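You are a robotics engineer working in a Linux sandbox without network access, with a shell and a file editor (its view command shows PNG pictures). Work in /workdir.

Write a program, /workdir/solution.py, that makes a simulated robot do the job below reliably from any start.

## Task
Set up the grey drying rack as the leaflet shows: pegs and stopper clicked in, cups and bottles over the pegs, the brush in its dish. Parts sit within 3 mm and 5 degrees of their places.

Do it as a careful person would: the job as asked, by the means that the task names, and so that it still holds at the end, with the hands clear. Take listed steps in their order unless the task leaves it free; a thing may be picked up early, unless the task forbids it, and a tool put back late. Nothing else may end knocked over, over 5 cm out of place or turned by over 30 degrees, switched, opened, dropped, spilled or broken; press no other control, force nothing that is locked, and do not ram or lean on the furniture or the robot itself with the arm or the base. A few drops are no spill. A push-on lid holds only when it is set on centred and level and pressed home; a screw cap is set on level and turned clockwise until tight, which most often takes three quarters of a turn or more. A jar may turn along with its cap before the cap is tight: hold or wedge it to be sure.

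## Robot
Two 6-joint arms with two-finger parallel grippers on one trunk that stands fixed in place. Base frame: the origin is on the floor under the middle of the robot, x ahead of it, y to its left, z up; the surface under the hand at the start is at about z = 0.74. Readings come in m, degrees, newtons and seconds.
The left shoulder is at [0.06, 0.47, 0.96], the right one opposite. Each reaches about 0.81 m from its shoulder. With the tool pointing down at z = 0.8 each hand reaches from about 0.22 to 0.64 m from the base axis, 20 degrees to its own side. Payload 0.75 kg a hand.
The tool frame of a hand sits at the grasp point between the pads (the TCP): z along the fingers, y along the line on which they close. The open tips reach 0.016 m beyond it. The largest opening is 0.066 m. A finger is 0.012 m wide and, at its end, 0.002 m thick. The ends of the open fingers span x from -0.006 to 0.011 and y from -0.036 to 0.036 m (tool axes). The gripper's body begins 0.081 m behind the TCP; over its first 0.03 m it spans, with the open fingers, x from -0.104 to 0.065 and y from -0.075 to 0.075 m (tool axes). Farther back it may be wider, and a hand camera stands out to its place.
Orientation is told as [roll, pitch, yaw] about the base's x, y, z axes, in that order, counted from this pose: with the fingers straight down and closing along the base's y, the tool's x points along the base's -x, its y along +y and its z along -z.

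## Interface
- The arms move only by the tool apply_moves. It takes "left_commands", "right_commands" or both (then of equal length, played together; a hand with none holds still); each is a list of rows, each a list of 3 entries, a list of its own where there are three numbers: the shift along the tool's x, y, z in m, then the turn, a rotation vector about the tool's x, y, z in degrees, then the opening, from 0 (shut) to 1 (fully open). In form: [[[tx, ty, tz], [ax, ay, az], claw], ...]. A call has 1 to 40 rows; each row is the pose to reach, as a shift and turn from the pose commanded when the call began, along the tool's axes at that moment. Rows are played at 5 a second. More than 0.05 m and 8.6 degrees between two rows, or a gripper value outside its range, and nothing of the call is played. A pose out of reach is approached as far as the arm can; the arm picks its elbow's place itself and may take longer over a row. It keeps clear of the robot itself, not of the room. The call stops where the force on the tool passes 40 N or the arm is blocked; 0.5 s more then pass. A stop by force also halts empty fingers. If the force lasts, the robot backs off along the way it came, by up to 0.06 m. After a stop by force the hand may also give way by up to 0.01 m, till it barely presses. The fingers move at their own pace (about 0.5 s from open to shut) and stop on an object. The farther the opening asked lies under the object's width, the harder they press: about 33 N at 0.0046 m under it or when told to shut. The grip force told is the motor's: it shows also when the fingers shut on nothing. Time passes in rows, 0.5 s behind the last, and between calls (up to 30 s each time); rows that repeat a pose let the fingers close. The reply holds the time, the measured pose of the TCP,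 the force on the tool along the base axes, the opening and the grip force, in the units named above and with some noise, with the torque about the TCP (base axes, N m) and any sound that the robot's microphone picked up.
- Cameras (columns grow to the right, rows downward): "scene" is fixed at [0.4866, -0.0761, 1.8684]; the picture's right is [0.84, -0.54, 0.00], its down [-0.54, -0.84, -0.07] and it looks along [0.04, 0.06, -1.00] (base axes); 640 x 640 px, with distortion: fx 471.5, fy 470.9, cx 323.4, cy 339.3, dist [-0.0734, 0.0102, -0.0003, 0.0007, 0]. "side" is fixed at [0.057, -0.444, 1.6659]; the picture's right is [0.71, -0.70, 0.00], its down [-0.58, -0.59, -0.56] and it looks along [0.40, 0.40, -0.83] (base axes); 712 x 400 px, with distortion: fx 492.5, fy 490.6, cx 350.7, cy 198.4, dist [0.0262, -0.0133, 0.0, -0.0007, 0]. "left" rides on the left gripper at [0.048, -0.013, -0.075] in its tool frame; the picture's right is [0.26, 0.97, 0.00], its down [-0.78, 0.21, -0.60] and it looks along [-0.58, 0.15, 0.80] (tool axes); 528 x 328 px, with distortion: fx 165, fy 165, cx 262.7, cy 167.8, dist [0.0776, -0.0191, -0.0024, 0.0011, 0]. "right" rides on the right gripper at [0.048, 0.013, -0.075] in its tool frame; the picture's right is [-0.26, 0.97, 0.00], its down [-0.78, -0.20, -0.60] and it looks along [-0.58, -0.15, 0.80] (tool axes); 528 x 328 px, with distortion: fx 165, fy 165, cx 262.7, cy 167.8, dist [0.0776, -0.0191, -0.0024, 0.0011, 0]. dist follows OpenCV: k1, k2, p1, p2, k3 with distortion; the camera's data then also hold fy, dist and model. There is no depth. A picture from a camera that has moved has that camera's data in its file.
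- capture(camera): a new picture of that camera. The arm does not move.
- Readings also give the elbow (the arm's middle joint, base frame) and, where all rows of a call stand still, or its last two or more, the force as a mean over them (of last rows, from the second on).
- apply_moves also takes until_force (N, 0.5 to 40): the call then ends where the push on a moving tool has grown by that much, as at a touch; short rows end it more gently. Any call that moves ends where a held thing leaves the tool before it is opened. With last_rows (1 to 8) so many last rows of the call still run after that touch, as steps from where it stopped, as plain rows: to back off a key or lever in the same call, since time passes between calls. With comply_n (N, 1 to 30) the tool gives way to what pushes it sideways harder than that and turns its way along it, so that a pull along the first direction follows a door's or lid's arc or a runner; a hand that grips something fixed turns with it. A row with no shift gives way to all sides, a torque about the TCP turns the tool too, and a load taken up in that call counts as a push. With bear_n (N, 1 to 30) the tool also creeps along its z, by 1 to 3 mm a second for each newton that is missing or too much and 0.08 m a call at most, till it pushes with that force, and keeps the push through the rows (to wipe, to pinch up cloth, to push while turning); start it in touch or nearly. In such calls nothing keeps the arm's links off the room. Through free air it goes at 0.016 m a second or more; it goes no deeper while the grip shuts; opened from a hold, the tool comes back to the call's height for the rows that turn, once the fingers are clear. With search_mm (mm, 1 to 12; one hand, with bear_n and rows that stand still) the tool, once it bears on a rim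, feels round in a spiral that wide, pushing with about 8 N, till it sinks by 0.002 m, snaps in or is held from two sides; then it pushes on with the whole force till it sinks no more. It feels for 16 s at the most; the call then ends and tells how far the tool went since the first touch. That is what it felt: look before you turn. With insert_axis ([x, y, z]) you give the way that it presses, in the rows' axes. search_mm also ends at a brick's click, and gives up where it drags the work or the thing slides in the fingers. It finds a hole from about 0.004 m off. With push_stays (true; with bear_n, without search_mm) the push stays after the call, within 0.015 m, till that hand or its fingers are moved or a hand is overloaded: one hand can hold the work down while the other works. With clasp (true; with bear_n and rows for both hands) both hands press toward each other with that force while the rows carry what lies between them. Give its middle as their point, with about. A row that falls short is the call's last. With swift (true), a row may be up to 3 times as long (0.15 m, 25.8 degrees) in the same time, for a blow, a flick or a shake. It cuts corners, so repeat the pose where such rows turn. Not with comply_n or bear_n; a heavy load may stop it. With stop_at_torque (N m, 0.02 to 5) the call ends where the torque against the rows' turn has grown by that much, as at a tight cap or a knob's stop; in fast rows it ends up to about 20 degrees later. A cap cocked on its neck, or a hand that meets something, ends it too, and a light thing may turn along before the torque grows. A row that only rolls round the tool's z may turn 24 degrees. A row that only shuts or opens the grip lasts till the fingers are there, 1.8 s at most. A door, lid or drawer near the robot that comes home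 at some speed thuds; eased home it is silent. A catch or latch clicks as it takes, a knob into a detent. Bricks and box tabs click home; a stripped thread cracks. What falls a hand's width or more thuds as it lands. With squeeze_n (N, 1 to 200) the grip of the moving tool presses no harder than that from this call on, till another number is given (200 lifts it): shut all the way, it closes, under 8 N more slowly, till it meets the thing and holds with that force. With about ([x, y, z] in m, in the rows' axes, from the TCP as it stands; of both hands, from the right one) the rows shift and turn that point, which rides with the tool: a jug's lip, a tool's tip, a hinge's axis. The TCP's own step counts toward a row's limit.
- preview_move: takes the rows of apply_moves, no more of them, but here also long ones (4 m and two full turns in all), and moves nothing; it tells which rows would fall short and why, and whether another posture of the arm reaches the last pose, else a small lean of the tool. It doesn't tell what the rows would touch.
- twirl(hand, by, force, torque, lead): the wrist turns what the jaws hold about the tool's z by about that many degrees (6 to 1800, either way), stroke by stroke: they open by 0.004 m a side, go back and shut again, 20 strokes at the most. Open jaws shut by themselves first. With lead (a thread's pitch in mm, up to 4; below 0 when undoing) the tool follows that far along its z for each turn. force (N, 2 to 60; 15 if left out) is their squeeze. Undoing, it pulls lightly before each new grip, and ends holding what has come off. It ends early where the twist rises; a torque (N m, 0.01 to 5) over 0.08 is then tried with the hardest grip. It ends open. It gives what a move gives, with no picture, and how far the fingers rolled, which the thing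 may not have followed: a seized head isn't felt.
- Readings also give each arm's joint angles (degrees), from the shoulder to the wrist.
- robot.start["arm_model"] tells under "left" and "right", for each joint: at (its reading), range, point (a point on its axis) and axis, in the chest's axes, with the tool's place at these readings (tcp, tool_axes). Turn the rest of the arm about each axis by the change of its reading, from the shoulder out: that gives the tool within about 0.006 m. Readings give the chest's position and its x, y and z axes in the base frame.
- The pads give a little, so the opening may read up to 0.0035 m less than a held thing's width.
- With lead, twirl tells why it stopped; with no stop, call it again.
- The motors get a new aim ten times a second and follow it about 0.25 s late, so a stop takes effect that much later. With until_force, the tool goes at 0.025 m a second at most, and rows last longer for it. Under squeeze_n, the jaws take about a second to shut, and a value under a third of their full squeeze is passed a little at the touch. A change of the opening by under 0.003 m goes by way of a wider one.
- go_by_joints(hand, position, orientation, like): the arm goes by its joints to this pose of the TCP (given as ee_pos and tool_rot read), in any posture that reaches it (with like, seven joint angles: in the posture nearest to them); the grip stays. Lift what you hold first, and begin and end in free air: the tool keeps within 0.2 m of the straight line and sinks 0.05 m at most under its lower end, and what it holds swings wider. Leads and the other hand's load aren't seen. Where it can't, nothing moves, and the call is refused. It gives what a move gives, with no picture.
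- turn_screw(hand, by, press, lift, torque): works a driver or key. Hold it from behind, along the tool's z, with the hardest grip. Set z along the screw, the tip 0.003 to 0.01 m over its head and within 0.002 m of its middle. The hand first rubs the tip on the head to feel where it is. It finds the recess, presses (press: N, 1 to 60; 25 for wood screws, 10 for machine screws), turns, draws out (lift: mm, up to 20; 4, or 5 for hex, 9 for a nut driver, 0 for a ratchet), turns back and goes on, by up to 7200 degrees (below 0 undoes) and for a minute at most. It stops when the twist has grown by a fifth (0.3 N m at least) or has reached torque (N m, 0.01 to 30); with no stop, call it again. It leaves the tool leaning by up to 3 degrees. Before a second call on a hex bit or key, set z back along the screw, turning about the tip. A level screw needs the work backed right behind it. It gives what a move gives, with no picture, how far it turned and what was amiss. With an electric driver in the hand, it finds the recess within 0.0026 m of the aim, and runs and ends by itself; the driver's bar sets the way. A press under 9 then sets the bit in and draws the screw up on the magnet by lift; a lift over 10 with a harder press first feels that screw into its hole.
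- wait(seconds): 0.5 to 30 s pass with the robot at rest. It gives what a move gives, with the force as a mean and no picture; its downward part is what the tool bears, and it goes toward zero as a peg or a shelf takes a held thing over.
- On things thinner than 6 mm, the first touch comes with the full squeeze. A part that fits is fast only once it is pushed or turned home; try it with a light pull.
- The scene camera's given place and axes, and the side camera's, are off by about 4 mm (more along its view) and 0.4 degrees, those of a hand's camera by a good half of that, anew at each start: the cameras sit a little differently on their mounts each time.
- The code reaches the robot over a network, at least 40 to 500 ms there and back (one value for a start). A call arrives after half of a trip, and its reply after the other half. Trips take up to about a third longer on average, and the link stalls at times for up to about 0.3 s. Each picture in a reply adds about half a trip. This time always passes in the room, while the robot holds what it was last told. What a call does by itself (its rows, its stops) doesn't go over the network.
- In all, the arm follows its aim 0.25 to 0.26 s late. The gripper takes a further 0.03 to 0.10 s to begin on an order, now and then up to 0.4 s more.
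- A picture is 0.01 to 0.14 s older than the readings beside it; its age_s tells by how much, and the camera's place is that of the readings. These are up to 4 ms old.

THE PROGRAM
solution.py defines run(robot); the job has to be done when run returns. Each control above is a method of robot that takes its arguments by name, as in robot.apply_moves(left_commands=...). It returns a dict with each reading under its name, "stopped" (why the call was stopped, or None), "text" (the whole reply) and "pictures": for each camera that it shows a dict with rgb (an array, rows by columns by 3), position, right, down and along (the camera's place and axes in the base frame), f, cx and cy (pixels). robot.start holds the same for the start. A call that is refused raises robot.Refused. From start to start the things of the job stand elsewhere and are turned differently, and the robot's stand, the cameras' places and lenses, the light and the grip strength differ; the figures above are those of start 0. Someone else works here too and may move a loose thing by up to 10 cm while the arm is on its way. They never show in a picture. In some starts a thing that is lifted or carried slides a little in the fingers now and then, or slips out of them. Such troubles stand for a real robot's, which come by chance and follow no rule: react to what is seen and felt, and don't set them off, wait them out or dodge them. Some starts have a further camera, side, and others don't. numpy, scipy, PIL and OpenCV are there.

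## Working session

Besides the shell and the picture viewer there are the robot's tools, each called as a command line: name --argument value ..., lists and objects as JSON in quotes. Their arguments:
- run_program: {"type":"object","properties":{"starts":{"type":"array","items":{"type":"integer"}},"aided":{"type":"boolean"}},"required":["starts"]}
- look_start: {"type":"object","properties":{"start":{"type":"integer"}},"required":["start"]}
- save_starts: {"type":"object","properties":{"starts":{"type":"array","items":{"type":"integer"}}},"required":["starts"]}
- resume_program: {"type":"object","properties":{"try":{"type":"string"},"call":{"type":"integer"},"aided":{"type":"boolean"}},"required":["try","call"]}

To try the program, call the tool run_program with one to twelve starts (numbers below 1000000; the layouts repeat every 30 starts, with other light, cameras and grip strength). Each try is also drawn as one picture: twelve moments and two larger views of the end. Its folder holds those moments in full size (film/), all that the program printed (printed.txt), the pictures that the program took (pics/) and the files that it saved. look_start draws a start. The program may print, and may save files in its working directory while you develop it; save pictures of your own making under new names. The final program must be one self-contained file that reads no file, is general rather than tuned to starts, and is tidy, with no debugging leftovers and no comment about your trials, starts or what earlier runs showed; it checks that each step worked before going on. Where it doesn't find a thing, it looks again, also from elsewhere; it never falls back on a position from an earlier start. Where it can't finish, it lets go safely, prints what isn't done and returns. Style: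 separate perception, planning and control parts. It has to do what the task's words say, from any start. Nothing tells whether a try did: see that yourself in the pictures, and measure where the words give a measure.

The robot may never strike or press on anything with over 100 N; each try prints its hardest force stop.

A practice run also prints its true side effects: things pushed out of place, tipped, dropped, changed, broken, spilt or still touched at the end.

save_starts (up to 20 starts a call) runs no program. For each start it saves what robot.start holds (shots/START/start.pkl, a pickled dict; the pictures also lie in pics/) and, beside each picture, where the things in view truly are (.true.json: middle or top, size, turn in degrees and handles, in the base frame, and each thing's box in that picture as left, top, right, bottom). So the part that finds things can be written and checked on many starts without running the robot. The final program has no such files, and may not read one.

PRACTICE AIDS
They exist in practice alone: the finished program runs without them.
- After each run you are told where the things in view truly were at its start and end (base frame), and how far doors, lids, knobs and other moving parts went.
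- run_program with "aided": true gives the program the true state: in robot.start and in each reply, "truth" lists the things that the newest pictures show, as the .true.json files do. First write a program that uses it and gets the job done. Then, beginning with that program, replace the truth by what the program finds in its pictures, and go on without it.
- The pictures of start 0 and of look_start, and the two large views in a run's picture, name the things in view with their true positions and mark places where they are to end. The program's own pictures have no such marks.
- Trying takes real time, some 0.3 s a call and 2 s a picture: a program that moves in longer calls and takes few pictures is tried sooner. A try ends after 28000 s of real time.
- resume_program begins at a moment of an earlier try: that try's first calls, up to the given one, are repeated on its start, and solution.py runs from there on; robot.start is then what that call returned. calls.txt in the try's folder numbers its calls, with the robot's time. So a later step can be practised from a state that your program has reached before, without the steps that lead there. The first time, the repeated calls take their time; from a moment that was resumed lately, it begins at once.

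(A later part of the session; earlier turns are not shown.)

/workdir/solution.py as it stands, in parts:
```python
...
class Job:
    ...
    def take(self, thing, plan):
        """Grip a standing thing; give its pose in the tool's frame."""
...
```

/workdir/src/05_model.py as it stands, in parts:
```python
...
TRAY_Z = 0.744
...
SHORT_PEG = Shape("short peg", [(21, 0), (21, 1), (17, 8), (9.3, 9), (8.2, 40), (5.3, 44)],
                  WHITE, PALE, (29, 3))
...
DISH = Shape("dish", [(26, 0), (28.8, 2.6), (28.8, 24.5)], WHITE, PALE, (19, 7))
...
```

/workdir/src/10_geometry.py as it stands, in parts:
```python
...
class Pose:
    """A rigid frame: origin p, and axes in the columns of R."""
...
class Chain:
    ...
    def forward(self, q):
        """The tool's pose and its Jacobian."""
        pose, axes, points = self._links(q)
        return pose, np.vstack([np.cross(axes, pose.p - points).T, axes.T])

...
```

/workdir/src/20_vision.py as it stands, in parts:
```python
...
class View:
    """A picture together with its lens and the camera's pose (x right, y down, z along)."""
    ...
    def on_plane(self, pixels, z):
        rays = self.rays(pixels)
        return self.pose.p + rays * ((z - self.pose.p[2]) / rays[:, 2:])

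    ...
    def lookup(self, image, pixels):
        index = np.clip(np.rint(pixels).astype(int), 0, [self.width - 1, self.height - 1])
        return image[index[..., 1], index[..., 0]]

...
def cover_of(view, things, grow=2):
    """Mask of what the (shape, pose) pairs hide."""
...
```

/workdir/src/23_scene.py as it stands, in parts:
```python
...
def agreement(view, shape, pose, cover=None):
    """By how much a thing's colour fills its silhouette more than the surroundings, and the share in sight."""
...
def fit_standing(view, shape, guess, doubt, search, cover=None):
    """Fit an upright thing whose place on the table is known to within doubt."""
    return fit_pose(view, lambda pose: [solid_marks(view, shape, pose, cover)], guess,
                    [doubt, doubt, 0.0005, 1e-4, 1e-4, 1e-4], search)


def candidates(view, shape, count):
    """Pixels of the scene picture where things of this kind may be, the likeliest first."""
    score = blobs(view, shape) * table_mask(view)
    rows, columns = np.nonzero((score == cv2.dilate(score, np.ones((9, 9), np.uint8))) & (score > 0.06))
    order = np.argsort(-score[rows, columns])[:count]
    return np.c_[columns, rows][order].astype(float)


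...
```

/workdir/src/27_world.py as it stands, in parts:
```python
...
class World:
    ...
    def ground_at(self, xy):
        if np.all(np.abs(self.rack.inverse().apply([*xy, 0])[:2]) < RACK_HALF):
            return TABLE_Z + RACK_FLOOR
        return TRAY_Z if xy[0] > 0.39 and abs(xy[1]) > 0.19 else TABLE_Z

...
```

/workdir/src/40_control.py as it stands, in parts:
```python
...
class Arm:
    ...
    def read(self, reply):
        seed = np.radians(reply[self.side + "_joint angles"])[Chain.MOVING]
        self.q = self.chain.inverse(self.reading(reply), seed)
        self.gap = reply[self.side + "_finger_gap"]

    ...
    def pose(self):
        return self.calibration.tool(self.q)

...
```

```bash
cd /workdir; grep -vE "take |held|approach|at grasp|gap .* expected|over|CHECK" runs/010_start0/log.txt | cut -c1-130
```

```text
  62  129.2 plan short peg left 15 -28.0700180142901 -54.097078462678795
  74  152.4 rack seen [ 1.1 -0.5  0.2] [-0.1  0.  -0. ] 0.91 216
  76  154.8 rack seen [-0.3  0.2  0.3] [-0.1  0.   0. ] 0.92 195
  77  157.1 started [-0.2 -1.1  9.3] [-0.1 -0.2  0.1] [-0.8, 0.7, 8.1]
  78  158.9 loosened [ 0.6 -1.1  7.9] [-0.  -0.5  0.1] [1.0, -1.2, 3.4] 30.0
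  79  158.9 dropped [-0.4 -0.1  8.4] [ 1.2  0.6 -0. ] 0.71
  81  163.1 down 5 [0. 0. 0.] [-0.9 -0.6  6.6] [-0.  -0.3  0. ] [-8.8, 10.6, 7.5] 24.0
  82  164.7 down 1 [0.5 0.3 0. ] [ 0.1 -2.1  6.1] [-0.5 -0.5  0.1] [-0.2, 1.0, 8.6] 24.0
  83  166.4 down -3 [0.4 1.3 0. ] [-0.  -1.9  4.5] [-1.  -0.9 -0.1] [8.0, -12.6, 4.9] 24.0
  84  168.3 down -7 [0.4 2.3 0. ] [-0.2 -1.8  3.2] [-1.1 -0.8 -0.1] [-2.3, 3.0, 9.2] 24.0
  85  170.2    reply apply_moves None ['heard: snap']
  85  170.2 down -11 [0.5 3.2 0. ] [-0.6 -0.7  0.4] [-1.6 -1.  -0.2] [5.2, -8.9, 9.5] 24.0
  90  177.4 result [-0.  -0.1 -0.3] [-0.3  0.2 -0. ] 0.90
  91  177.4 plan short peg left 20 -6.341486108558656 -61.21304656799851
 101  201.2 rack seen [-0.5 -0.1  0.7] [-0.1  0.   0. ] 0.91 281
 103  203.7 rack seen [ 0.1 -0.   0.6] [-0.  0. -0.] 0.89 249
 106  208.8 started [0.2 1.  9.8] [-0.1 -0.1  0. ] [-1.1, 1.7, 4.4]
 107  210.3 started [-1.1 -0.3  7.7] [-0.3 -0.2 -0.1] [-0.3, -1.1, 6.8]
 108  212.0 loosened [-1.4 -0.4  7.1] [-0.4 -0.1 -0. ] [0.6, -1.1, 3.5] 29.8
 109  212.0 dropped [ 0.2 -0.   7.2] [-0.6 -0.   0. ] 0.70
 111  215.9 down 5 [0. 0. 0.] [-1.5  0.1  7.8] [ 0.1 -0.1 -0.1] [-4.4, 7.4, 4.9] 24.0
 112  217.4 down 1 [ 0.8 -0.1  0. ] [-0.3 -2.   7. ] [-0.7 -0.5 -0.1] [0.6, -2.3, 7.2] 23.8
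 113  219.1 down -3 [0.9 0.9 0. ] [-0.8 -0.9  4.7] [-1.  -0.4  0. ] [3.0, -7.2, 7.0] 24.0
 114  220.8 down -7 [1.3 1.4 0. ] [-1.2 -0.4  2.4] [-1.4 -0.7 -0.2] [1.4, -4.2, 8.3] 24.0
 115  222.8    reply apply_moves None ['heard: snap']
 115  222.8 down -11 [1.9 1.6 0. ] [-1.1 -0.4  1.3] [-1.5 -0.9 -0. ] [-0.4, -0.6, 9.9] 24.0
 120  230.0 result [ 0.2 -0.1  0. ] [-0.1 -0.  -0. ] 0.95
 121  230.0 plan short peg left 20 -17.652554891150047 -49.40260441875667
 132  253.1 rack seen [-0.1  0.4 -0.1] [-0.  -0.1  0.1] 0.97 380
 137  259.7 rack seen [-0.2 -0.   0.2] [-0. -0. -0.] 0.97 367
 141  266.1 started [-0.9 -0.4  8.5] [0.2 0.  0.1] [1.1, -0.8, 4.0]
 142  267.9 loosened [-2.1 -1.2  7.7] [-0.   0.2 -0.6] [1.1, -1.4, 4.1] 30.0
 143  267.9 dropped [-0.   0.1  8. ] [-0.1  0.3  0. ] 0.74
 145  272.0 down 5 [0. 0. 0.] [-0.4 -1.3  7.3] [-0.1 -0.3 -0.1] [-0.2, -0.5, 5.4] 24.0
 146  273.5 down 1 [0.2 0.7 0. ] [-0.2 -1.7  6.3] [-0.4 -0.5 -0.1] [1.4, -3.2, 6.7] 24.0
 147  275.2 down -3 [0.3 1.5 0. ] [-0.4 -1.3  4.4] [-0.8 -0.8 -0.3] [1.0, -2.2, 9.4] 24.0
 148  276.9 down -7 [0.5 2.2 0. ] [-0.1 -1.5  3.6] [-1.  -0.8 -0.4] [-5.8, 4.8, 12.6] 24.0
 149  278.9    reply apply_moves None ['heard: snap']
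 149  278.9 down -11 [0.6 2.9 0. ] [-0.9 -0.7  0.2] [-1.2 -1.  -0.5] [1.7, -4.1, 11.0] 24.0
 154  285.8 result [ 0.3 -0.3 -0.8] [-0.2  0.1 -0. ] 0.89
 155  285.8 plan short peg left 15 -24.22496226364059 -57.216630357321
 164  305.0 rack seen [-0.2 -0.2  0.4] [-0.  0. -0.] 0.91 311
 166  307.7 rack seen [0.  0.1 0.4] [-0.  0. -0.] 0.89 260
 169  312.8 started [-0.9 -0.4  8.9] [-0.5 -0.1  0.2] [-0.1, 0.4, 3.6]
 170  314.6 loosened [-0.6  0.2  8.1] [-0.3 -0.2  0.3] [-1.0, 1.7, 3.4] 30.0
 171  314.6 dropped [ 0.2 -0.2  8.4] [-0.5 -0.5  0. ] 0.68
 173  318.5 down 5 [0. 0. 0.] [-1.6  0.   7.2] [-0.4 -0.   0.2] [-4.2, 6.8, 4.9] 24.0
 174  320.0 down 1 [ 0.8 -0.   0. ] [-1.4 -0.6  5.1] [-0.4 -0.   0.1] [-4.8, 7.9, 9.6] 24.0
 175  321.6 down -3 [1.5 0.3 0. ] [-1.  -1.5  4.3] [-0.6 -0.3  0. ] [-2.8, 4.6, 13.3] 24.0
 176  323.4    reply apply_moves None ['heard: snap']
 176  323.4 down -7 [2. 1. 0.] [-0.6 -1.5  0.8] [-1.  -0.3 -0. ] [0.0, -0.3, 10.7] 24.0
 181  330.0 result [ 0.4 -0.1 -0.1] [ 0.6 -0.2  0. ] 0.93
 182  330.0 plan short peg left 20 -15.274030191676998 -43.4000911119087
 192  350.5 rack seen [ 0.   0.2 -0.1] [0. 0. 0.] 0.95 364
 194  353.0 rack seen [-0.2  0.2 -0.2] [-0.  0. -0.] 0.90 298
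 195  355.3 started [ 0.5 -1.3  8.7] [-0.  -0.3 -0.3] [-2.2, 1.1, 6.5]
 196  357.1 loosened [ 0.4 -1.1  8.3] [-0.  -0.3 -0.3] [0.6, 0.6, 4.1] 30.0
 197  357.1 dropped [ 0.1 -0.3  7.9] [-1.1 -0.8  0. ] 0.75
 199  361.2 down 5 [0. 0. 0.] [ 0.6 -1.1  7.5] [-0.2 -0.3 -0.4] [-1.3, 1.0, 5.6] 24.0
 200  362.7 down 1 [-0.3  0.6  0. ] [ 0.8 -1.6  5.8] [-0.5 -0.7 -0.5] [0.2, -0.5, 8.0] 24.0
 201  364.4 down -3 [-0.7  1.4  0. ] [ 0.9 -1.3  4.2] [-1.  -1.2 -0.4] [-1.2, 0.5, 11.1] 24.0
 202  366.4 down -7 [-1.1  2.   0. ] [ 0.4 -1.   2. ] [-1.2 -1.3  0.1] [-1.5, 0.4, 8.6] 24.0
 203  368.4    reply apply_moves None ['heard: snap']
 203  368.4 down -11 [-1.3  2.5  0. ] [ 0.3 -0.7 -0.2] [-1.3 -1.4 -0.3] [1.9, -2.7, 12.9] 24.0
 208  375.4 result [ 0.4 -0.4 -1. ] [0.  0.1 0. ] 0.98
 209  375.4 plan short peg left 20 -20.671073116399302 -51.75664876307329
```

```bash
cd /workdir; tail -4 runs/010_start0/log.txt; for d in runs/0*; do echo $d $(stat -c %y $d/solution.py | cut -c12-19) $(ls -t --time-style=full-iso -l $d/pics | sed -n 2p | awk '{print substr($7,1,8)}') $(ls -tr --time-style=full-iso -l $d/pics | sed -n 2p | awk '{print substr($7,1,8)}') $(stat -c %y $d/film.png | cut -c12-19) $(tail -1 $d/calls.txt) pics $(ls $d/pics/*.png | wc -l); done; python - <<'E'
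import cv2,numpy as np,glob
a=cv2.imread(sorted(glob.glob('runs/010_start0/shots/*take.jpg'))[-1])
f=sorted(glob.glob('runs/010_start0/pics/*scene.png')); print(f[-3:])
b=[cv2.imread(x)[90:418,110:438] for x in f[-2:]]
cv2.imwrite('tmp/a.jpg',np.hstack([a,np.vstack(b)]))
E
```

```text
 208  375.4 result [ 0.4 -0.4 -1. ] [0.  0.1 0. ] 0.98
 208  375.4 CHECKPOINT 208 fitted
 209  375.4 plan short peg left 20 -20.671073116399302 -51.75664876307329
 211  381.1 take short peg [-1.7  2.9 -0. ] 0.35 32 [0.33 1.  ]
runs/003_start0 12:39:38 00:00:00 00:00:00 00:00:00 51 67.0 s capture pics 28
runs/004_start0 12:44:48 00:00:00 00:00:00 00:00:00 297 365.9 s apply_moves pics 79
runs/004_start1 12:44:47 00:00:00 00:00:00 00:00:00 297 337.2 s apply_moves pics 79
runs/004_start2 12:44:51 00:00:00 00:00:00 00:00:00 297 276.3 s apply_moves pics 79
runs/005_start1 12:51:10 00:00:00 00:00:00 00:00:00 73 87.1 s apply_moves pics 4
runs/006_start2 12:56:48 00:00:00 00:00:00 00:00:00 107 125.4 s apply_moves pics 52
runs/006_start8 12:56:49 00:00:00 00:00:00 00:00:00 107 112.7 s apply_moves pics 52
runs/007_start0 13:36:09 00:00:00 00:00:00 00:00:00 196 371.4 s apply_moves pics 49
runs/008_start0 14:00:02 00:00:00 00:00:00 00:00:00 216 418.6 s apply_moves pics 62
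runs/009_start0 14:23:35 00:00:00 00:00:00 00:00:00 318 568.4 s capture pics 59
runs/010_start0 15:00:46 00:00:00 00:00:00 00:00:00 213 386.8 s capture pics 39
['runs/010_start0/pics/215_scene.png', 'runs/010_start0/pics/244_scene.png', 'runs/010_start0/pics/248_scene.png']
```

View /workdir/tmp/a.jpg

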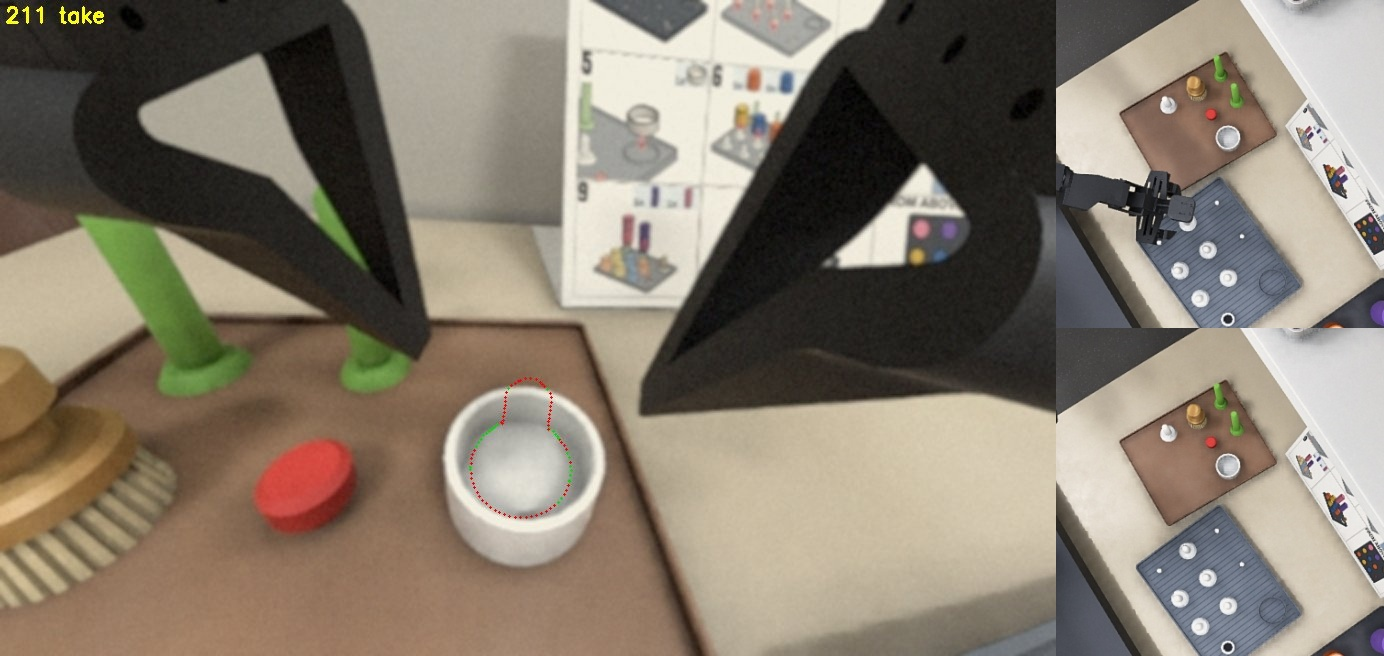

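```bash
cd /workdir; cat >> dev/lib0.py <<'E'
def load(path):
    d=json.load(open(path+'.json')); d['rgb']=cv2.imread(path+'.png')[...,::-1]; return d
class _U(pickle.Unpickler):
    def persistent_load(s,i): return None if i[0]=='spy' else globals()[i[1]]
def restore(run,n): return _U(open('/workdir/runs/%s/ck/%d.pkl'%(run,n),'rb')).load()
def note(*a): print(*a)
def mm(v): return (np.asarray(v)*1000).round(1)
def pstr(step): return '%s %s'%(mm(step[:3]),np.degrees(step[3:]).round(1))
def shot(*a): pass
E
cat > tmp/t1.py <<'E'
exec(open('dev/lib0.py').read())
job=restore('010_start0',208); w=job.world; ims=[]
for n in ('244','248'):
    v=View(load('runs/010_start0/pics/%s_scene'%n),gains=job.rig.gains['scene'])
    cover=cover_of(v,[(s,w.rack@seat) for s,seat in w.fitted],1); G=[]
    for sh in (SHORT_PEG,DISH):
        for px in candidates(v,sh,14):
            if v.lookup(cover,px): print('  covered',px); continue
            xy=v.on_plane(px,TRAY_Z+sh.height/2)[0,:2]; fit=fit_standing(v,sh,Pose([*xy,w.ground_at(xy)]),.02,9,cover); print(sh.name,px,fit.pose.p,'%.2f'%fit.support,np.round(agreement(v,sh,fit.pose,cover),2))
    break
E
python tmp/t1.py
```

```text
  covered [282. 368.]
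  covered [261. 340.]
  covered [254. 388.]
short peg [285. 228.] [0.6  0.27 0.74] 0.89 [0.69 1.  ]
short peg [221. 195.] [0.51 0.43 0.74] 0.81 [0.74 1.  ]
  covered [233. 360.]
short peg [432. 487.] [ 0.56 -0.44  0.74] 0.48 [0.56 1.  ]
short peg [437. 350.] [ 0.75 -0.18  0.74] 0.52 [0.64 1.  ]
  covered [242. 316.]
short peg [349. 212.] [0.76 0.22 0.74] 0.48 [0.47 1.  ]
short peg [406. 303.] [ 0.74 -0.04  0.74] 0.36 [0.43 1.  ]
short peg [369. 249.] [0.75 0.12 0.74] 0.26 [0.36 1.  ]
short peg [133. 256.] [0.25 0.42 0.74] 0.25 [0.32 1.  ]
short peg [280. 409.] [ 0.36 -0.1   0.75] 0.50 [0.29 1.  ]
dish [284. 228.] [0.59 0.27 0.74] 0.83 [0.68 1.  ]
  covered [282. 368.]
dish [221. 195.] [0.5  0.43 0.74] 0.34 [0.34 1.  ]
  covered [262. 340.]
dish [439. 349.] [ 0.75 -0.18  0.74] 0.33 [0.46 1.  ]
  covered [254. 388.]
  covered [233. 360.]
dish [406. 299.] [ 0.75 -0.04  0.74] 0.50 [0.48 1.  ]
dish [433. 487.] [ 0.55 -0.45  0.74] 0.32 [0.27 1.  ]
dish [371. 247.] [0.75 0.12 0.74] 0.28 [0.35 1.  ]
dish [351. 211.] [0.76 0.2  0.74] 0.58 [0.38 1.  ]
dish [133. 253.] [0.25 0.42 0.74] 0.31 [0.29 1.  ]
  covered [242. 315.]
dish [196. 362.] [0.25 0.11 0.74] 0.25 [0.18 1.  ]
```

```bash
cd /workdir; grep -h "reply" runs/*/log.txt | sed 's/^.*reply//' | sed 's/[0-9.]\+/N/g' | sort | uniq -c | sort -rn | cut -c1-260 | head; grep -rhi "short" runs/00[3-6]*/printed.txt | cut -c1-300 | head -3
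cat > tmp/k.py <<'E'
exec(open('dev/lib0.py').read())
job=restore('010_start0',208); arm=job.rig.left
D=np.loadtxt('runs/010_start0/statics.txt'); q=D[:,2:8]; aim=D[:,8:14]; W=D[:,14:20]
T=np.array([arm.chain.forward(x)[1].T@w for x,w in zip(q,W)]); L=aim-q
for j in range(6):
    A=np.c_[L[:,j],np.ones(len(L))]; c=np.linalg.lstsq(A,T[:,j],rcond=None)[0]; print(j,c,'resid',np.std(T[:,j]-A@c).round(3),'sd',T[:,j].std().round(3),'lead sd',np.degrees(L[:,j].std()).round(2))
E
python tmp/k.py
```

```text
     80  apply_moves None ['stops so far: N, the hardest at N N']
      9  apply_moves None ['heard: snap']
      4  apply_moves stopped in row N (left hand): the force on the tool passed its limit at N N (the readings are from after the stop); the commanded pose is now the measured one ['stops so far: N, the hardest at N N', 'stopped in row N (left hand): the force
      3  apply_moves stopped in row N (left hand): the held thing left the tool; the commanded pose is now the measured one ['stopped in row N (left hand): the held thing left the tool; the commanded pose is now the measured one']
      2  apply_moves stopped in row N (left hand): it sank and bears again, or is held from two sides; the commanded pose is now the measured one ['the left tool went since the first touch: [-N, N, -N]', 'heard: snap', 'stopped in row N (left hand): it sank an
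      1  apply_moves stopped in row N (left hand): it sank and bears again, or is held from two sides; the commanded pose is now the measured one ['the left tool went since the first touch: [N, -N, -N]', 'stopped in row N (left hand): it sank and bears again, 
      1  apply_moves None ['heard: snap', 'stops so far: N, the hardest at N N']
[{'name': 'grey drying rack', 'centre': [0.534, 0.021, 0.753], 'size': [0.33, 0.254, 0.026], 'yaw': -90.0, 'tilt': 0, 'foot_top_z': [0.74, 0.766]}, {'name': 'yellow espresso cup', 'centre': [0.463, -0.351, 0.772], 'size': [0.056, 0.056, 0.057], 'yaw': -88.0, 'tilt': 0, 'foot_top_z': [0.744, 0.801]},
{'stopped': None, 'text': 'left hand would fall short: row 2 (row 2: the arm is stretched; short by 0.444 m and 0.0 degrees; no clear posture reaches the last pose from here)', 'left hand would fall short': 'row 2 (row 2: the arm is stretched; short by 0.444 m and 0.0 degrees; no clear posture reach
0 [-33.57  -0.  ] resid 0.324 sd 0.341 lead sd 0.18
1 [-138.95   -2.4 ] resid 1.632 sd 2.475 lead sd 0.77
2 [-265.02   -1.63] resid 1.516 sd 2.355 lead sd 0.39
3 [2.42 0.01] resid 0.078 sd 0.08 lead sd 0.34
4 [-68.44  -0.03] resid 1.295 sd 1.341 lead sd 0.29
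5 [-1.97 -0.  ] resid 0.067 sd 0.069 lead sd 0.41
```

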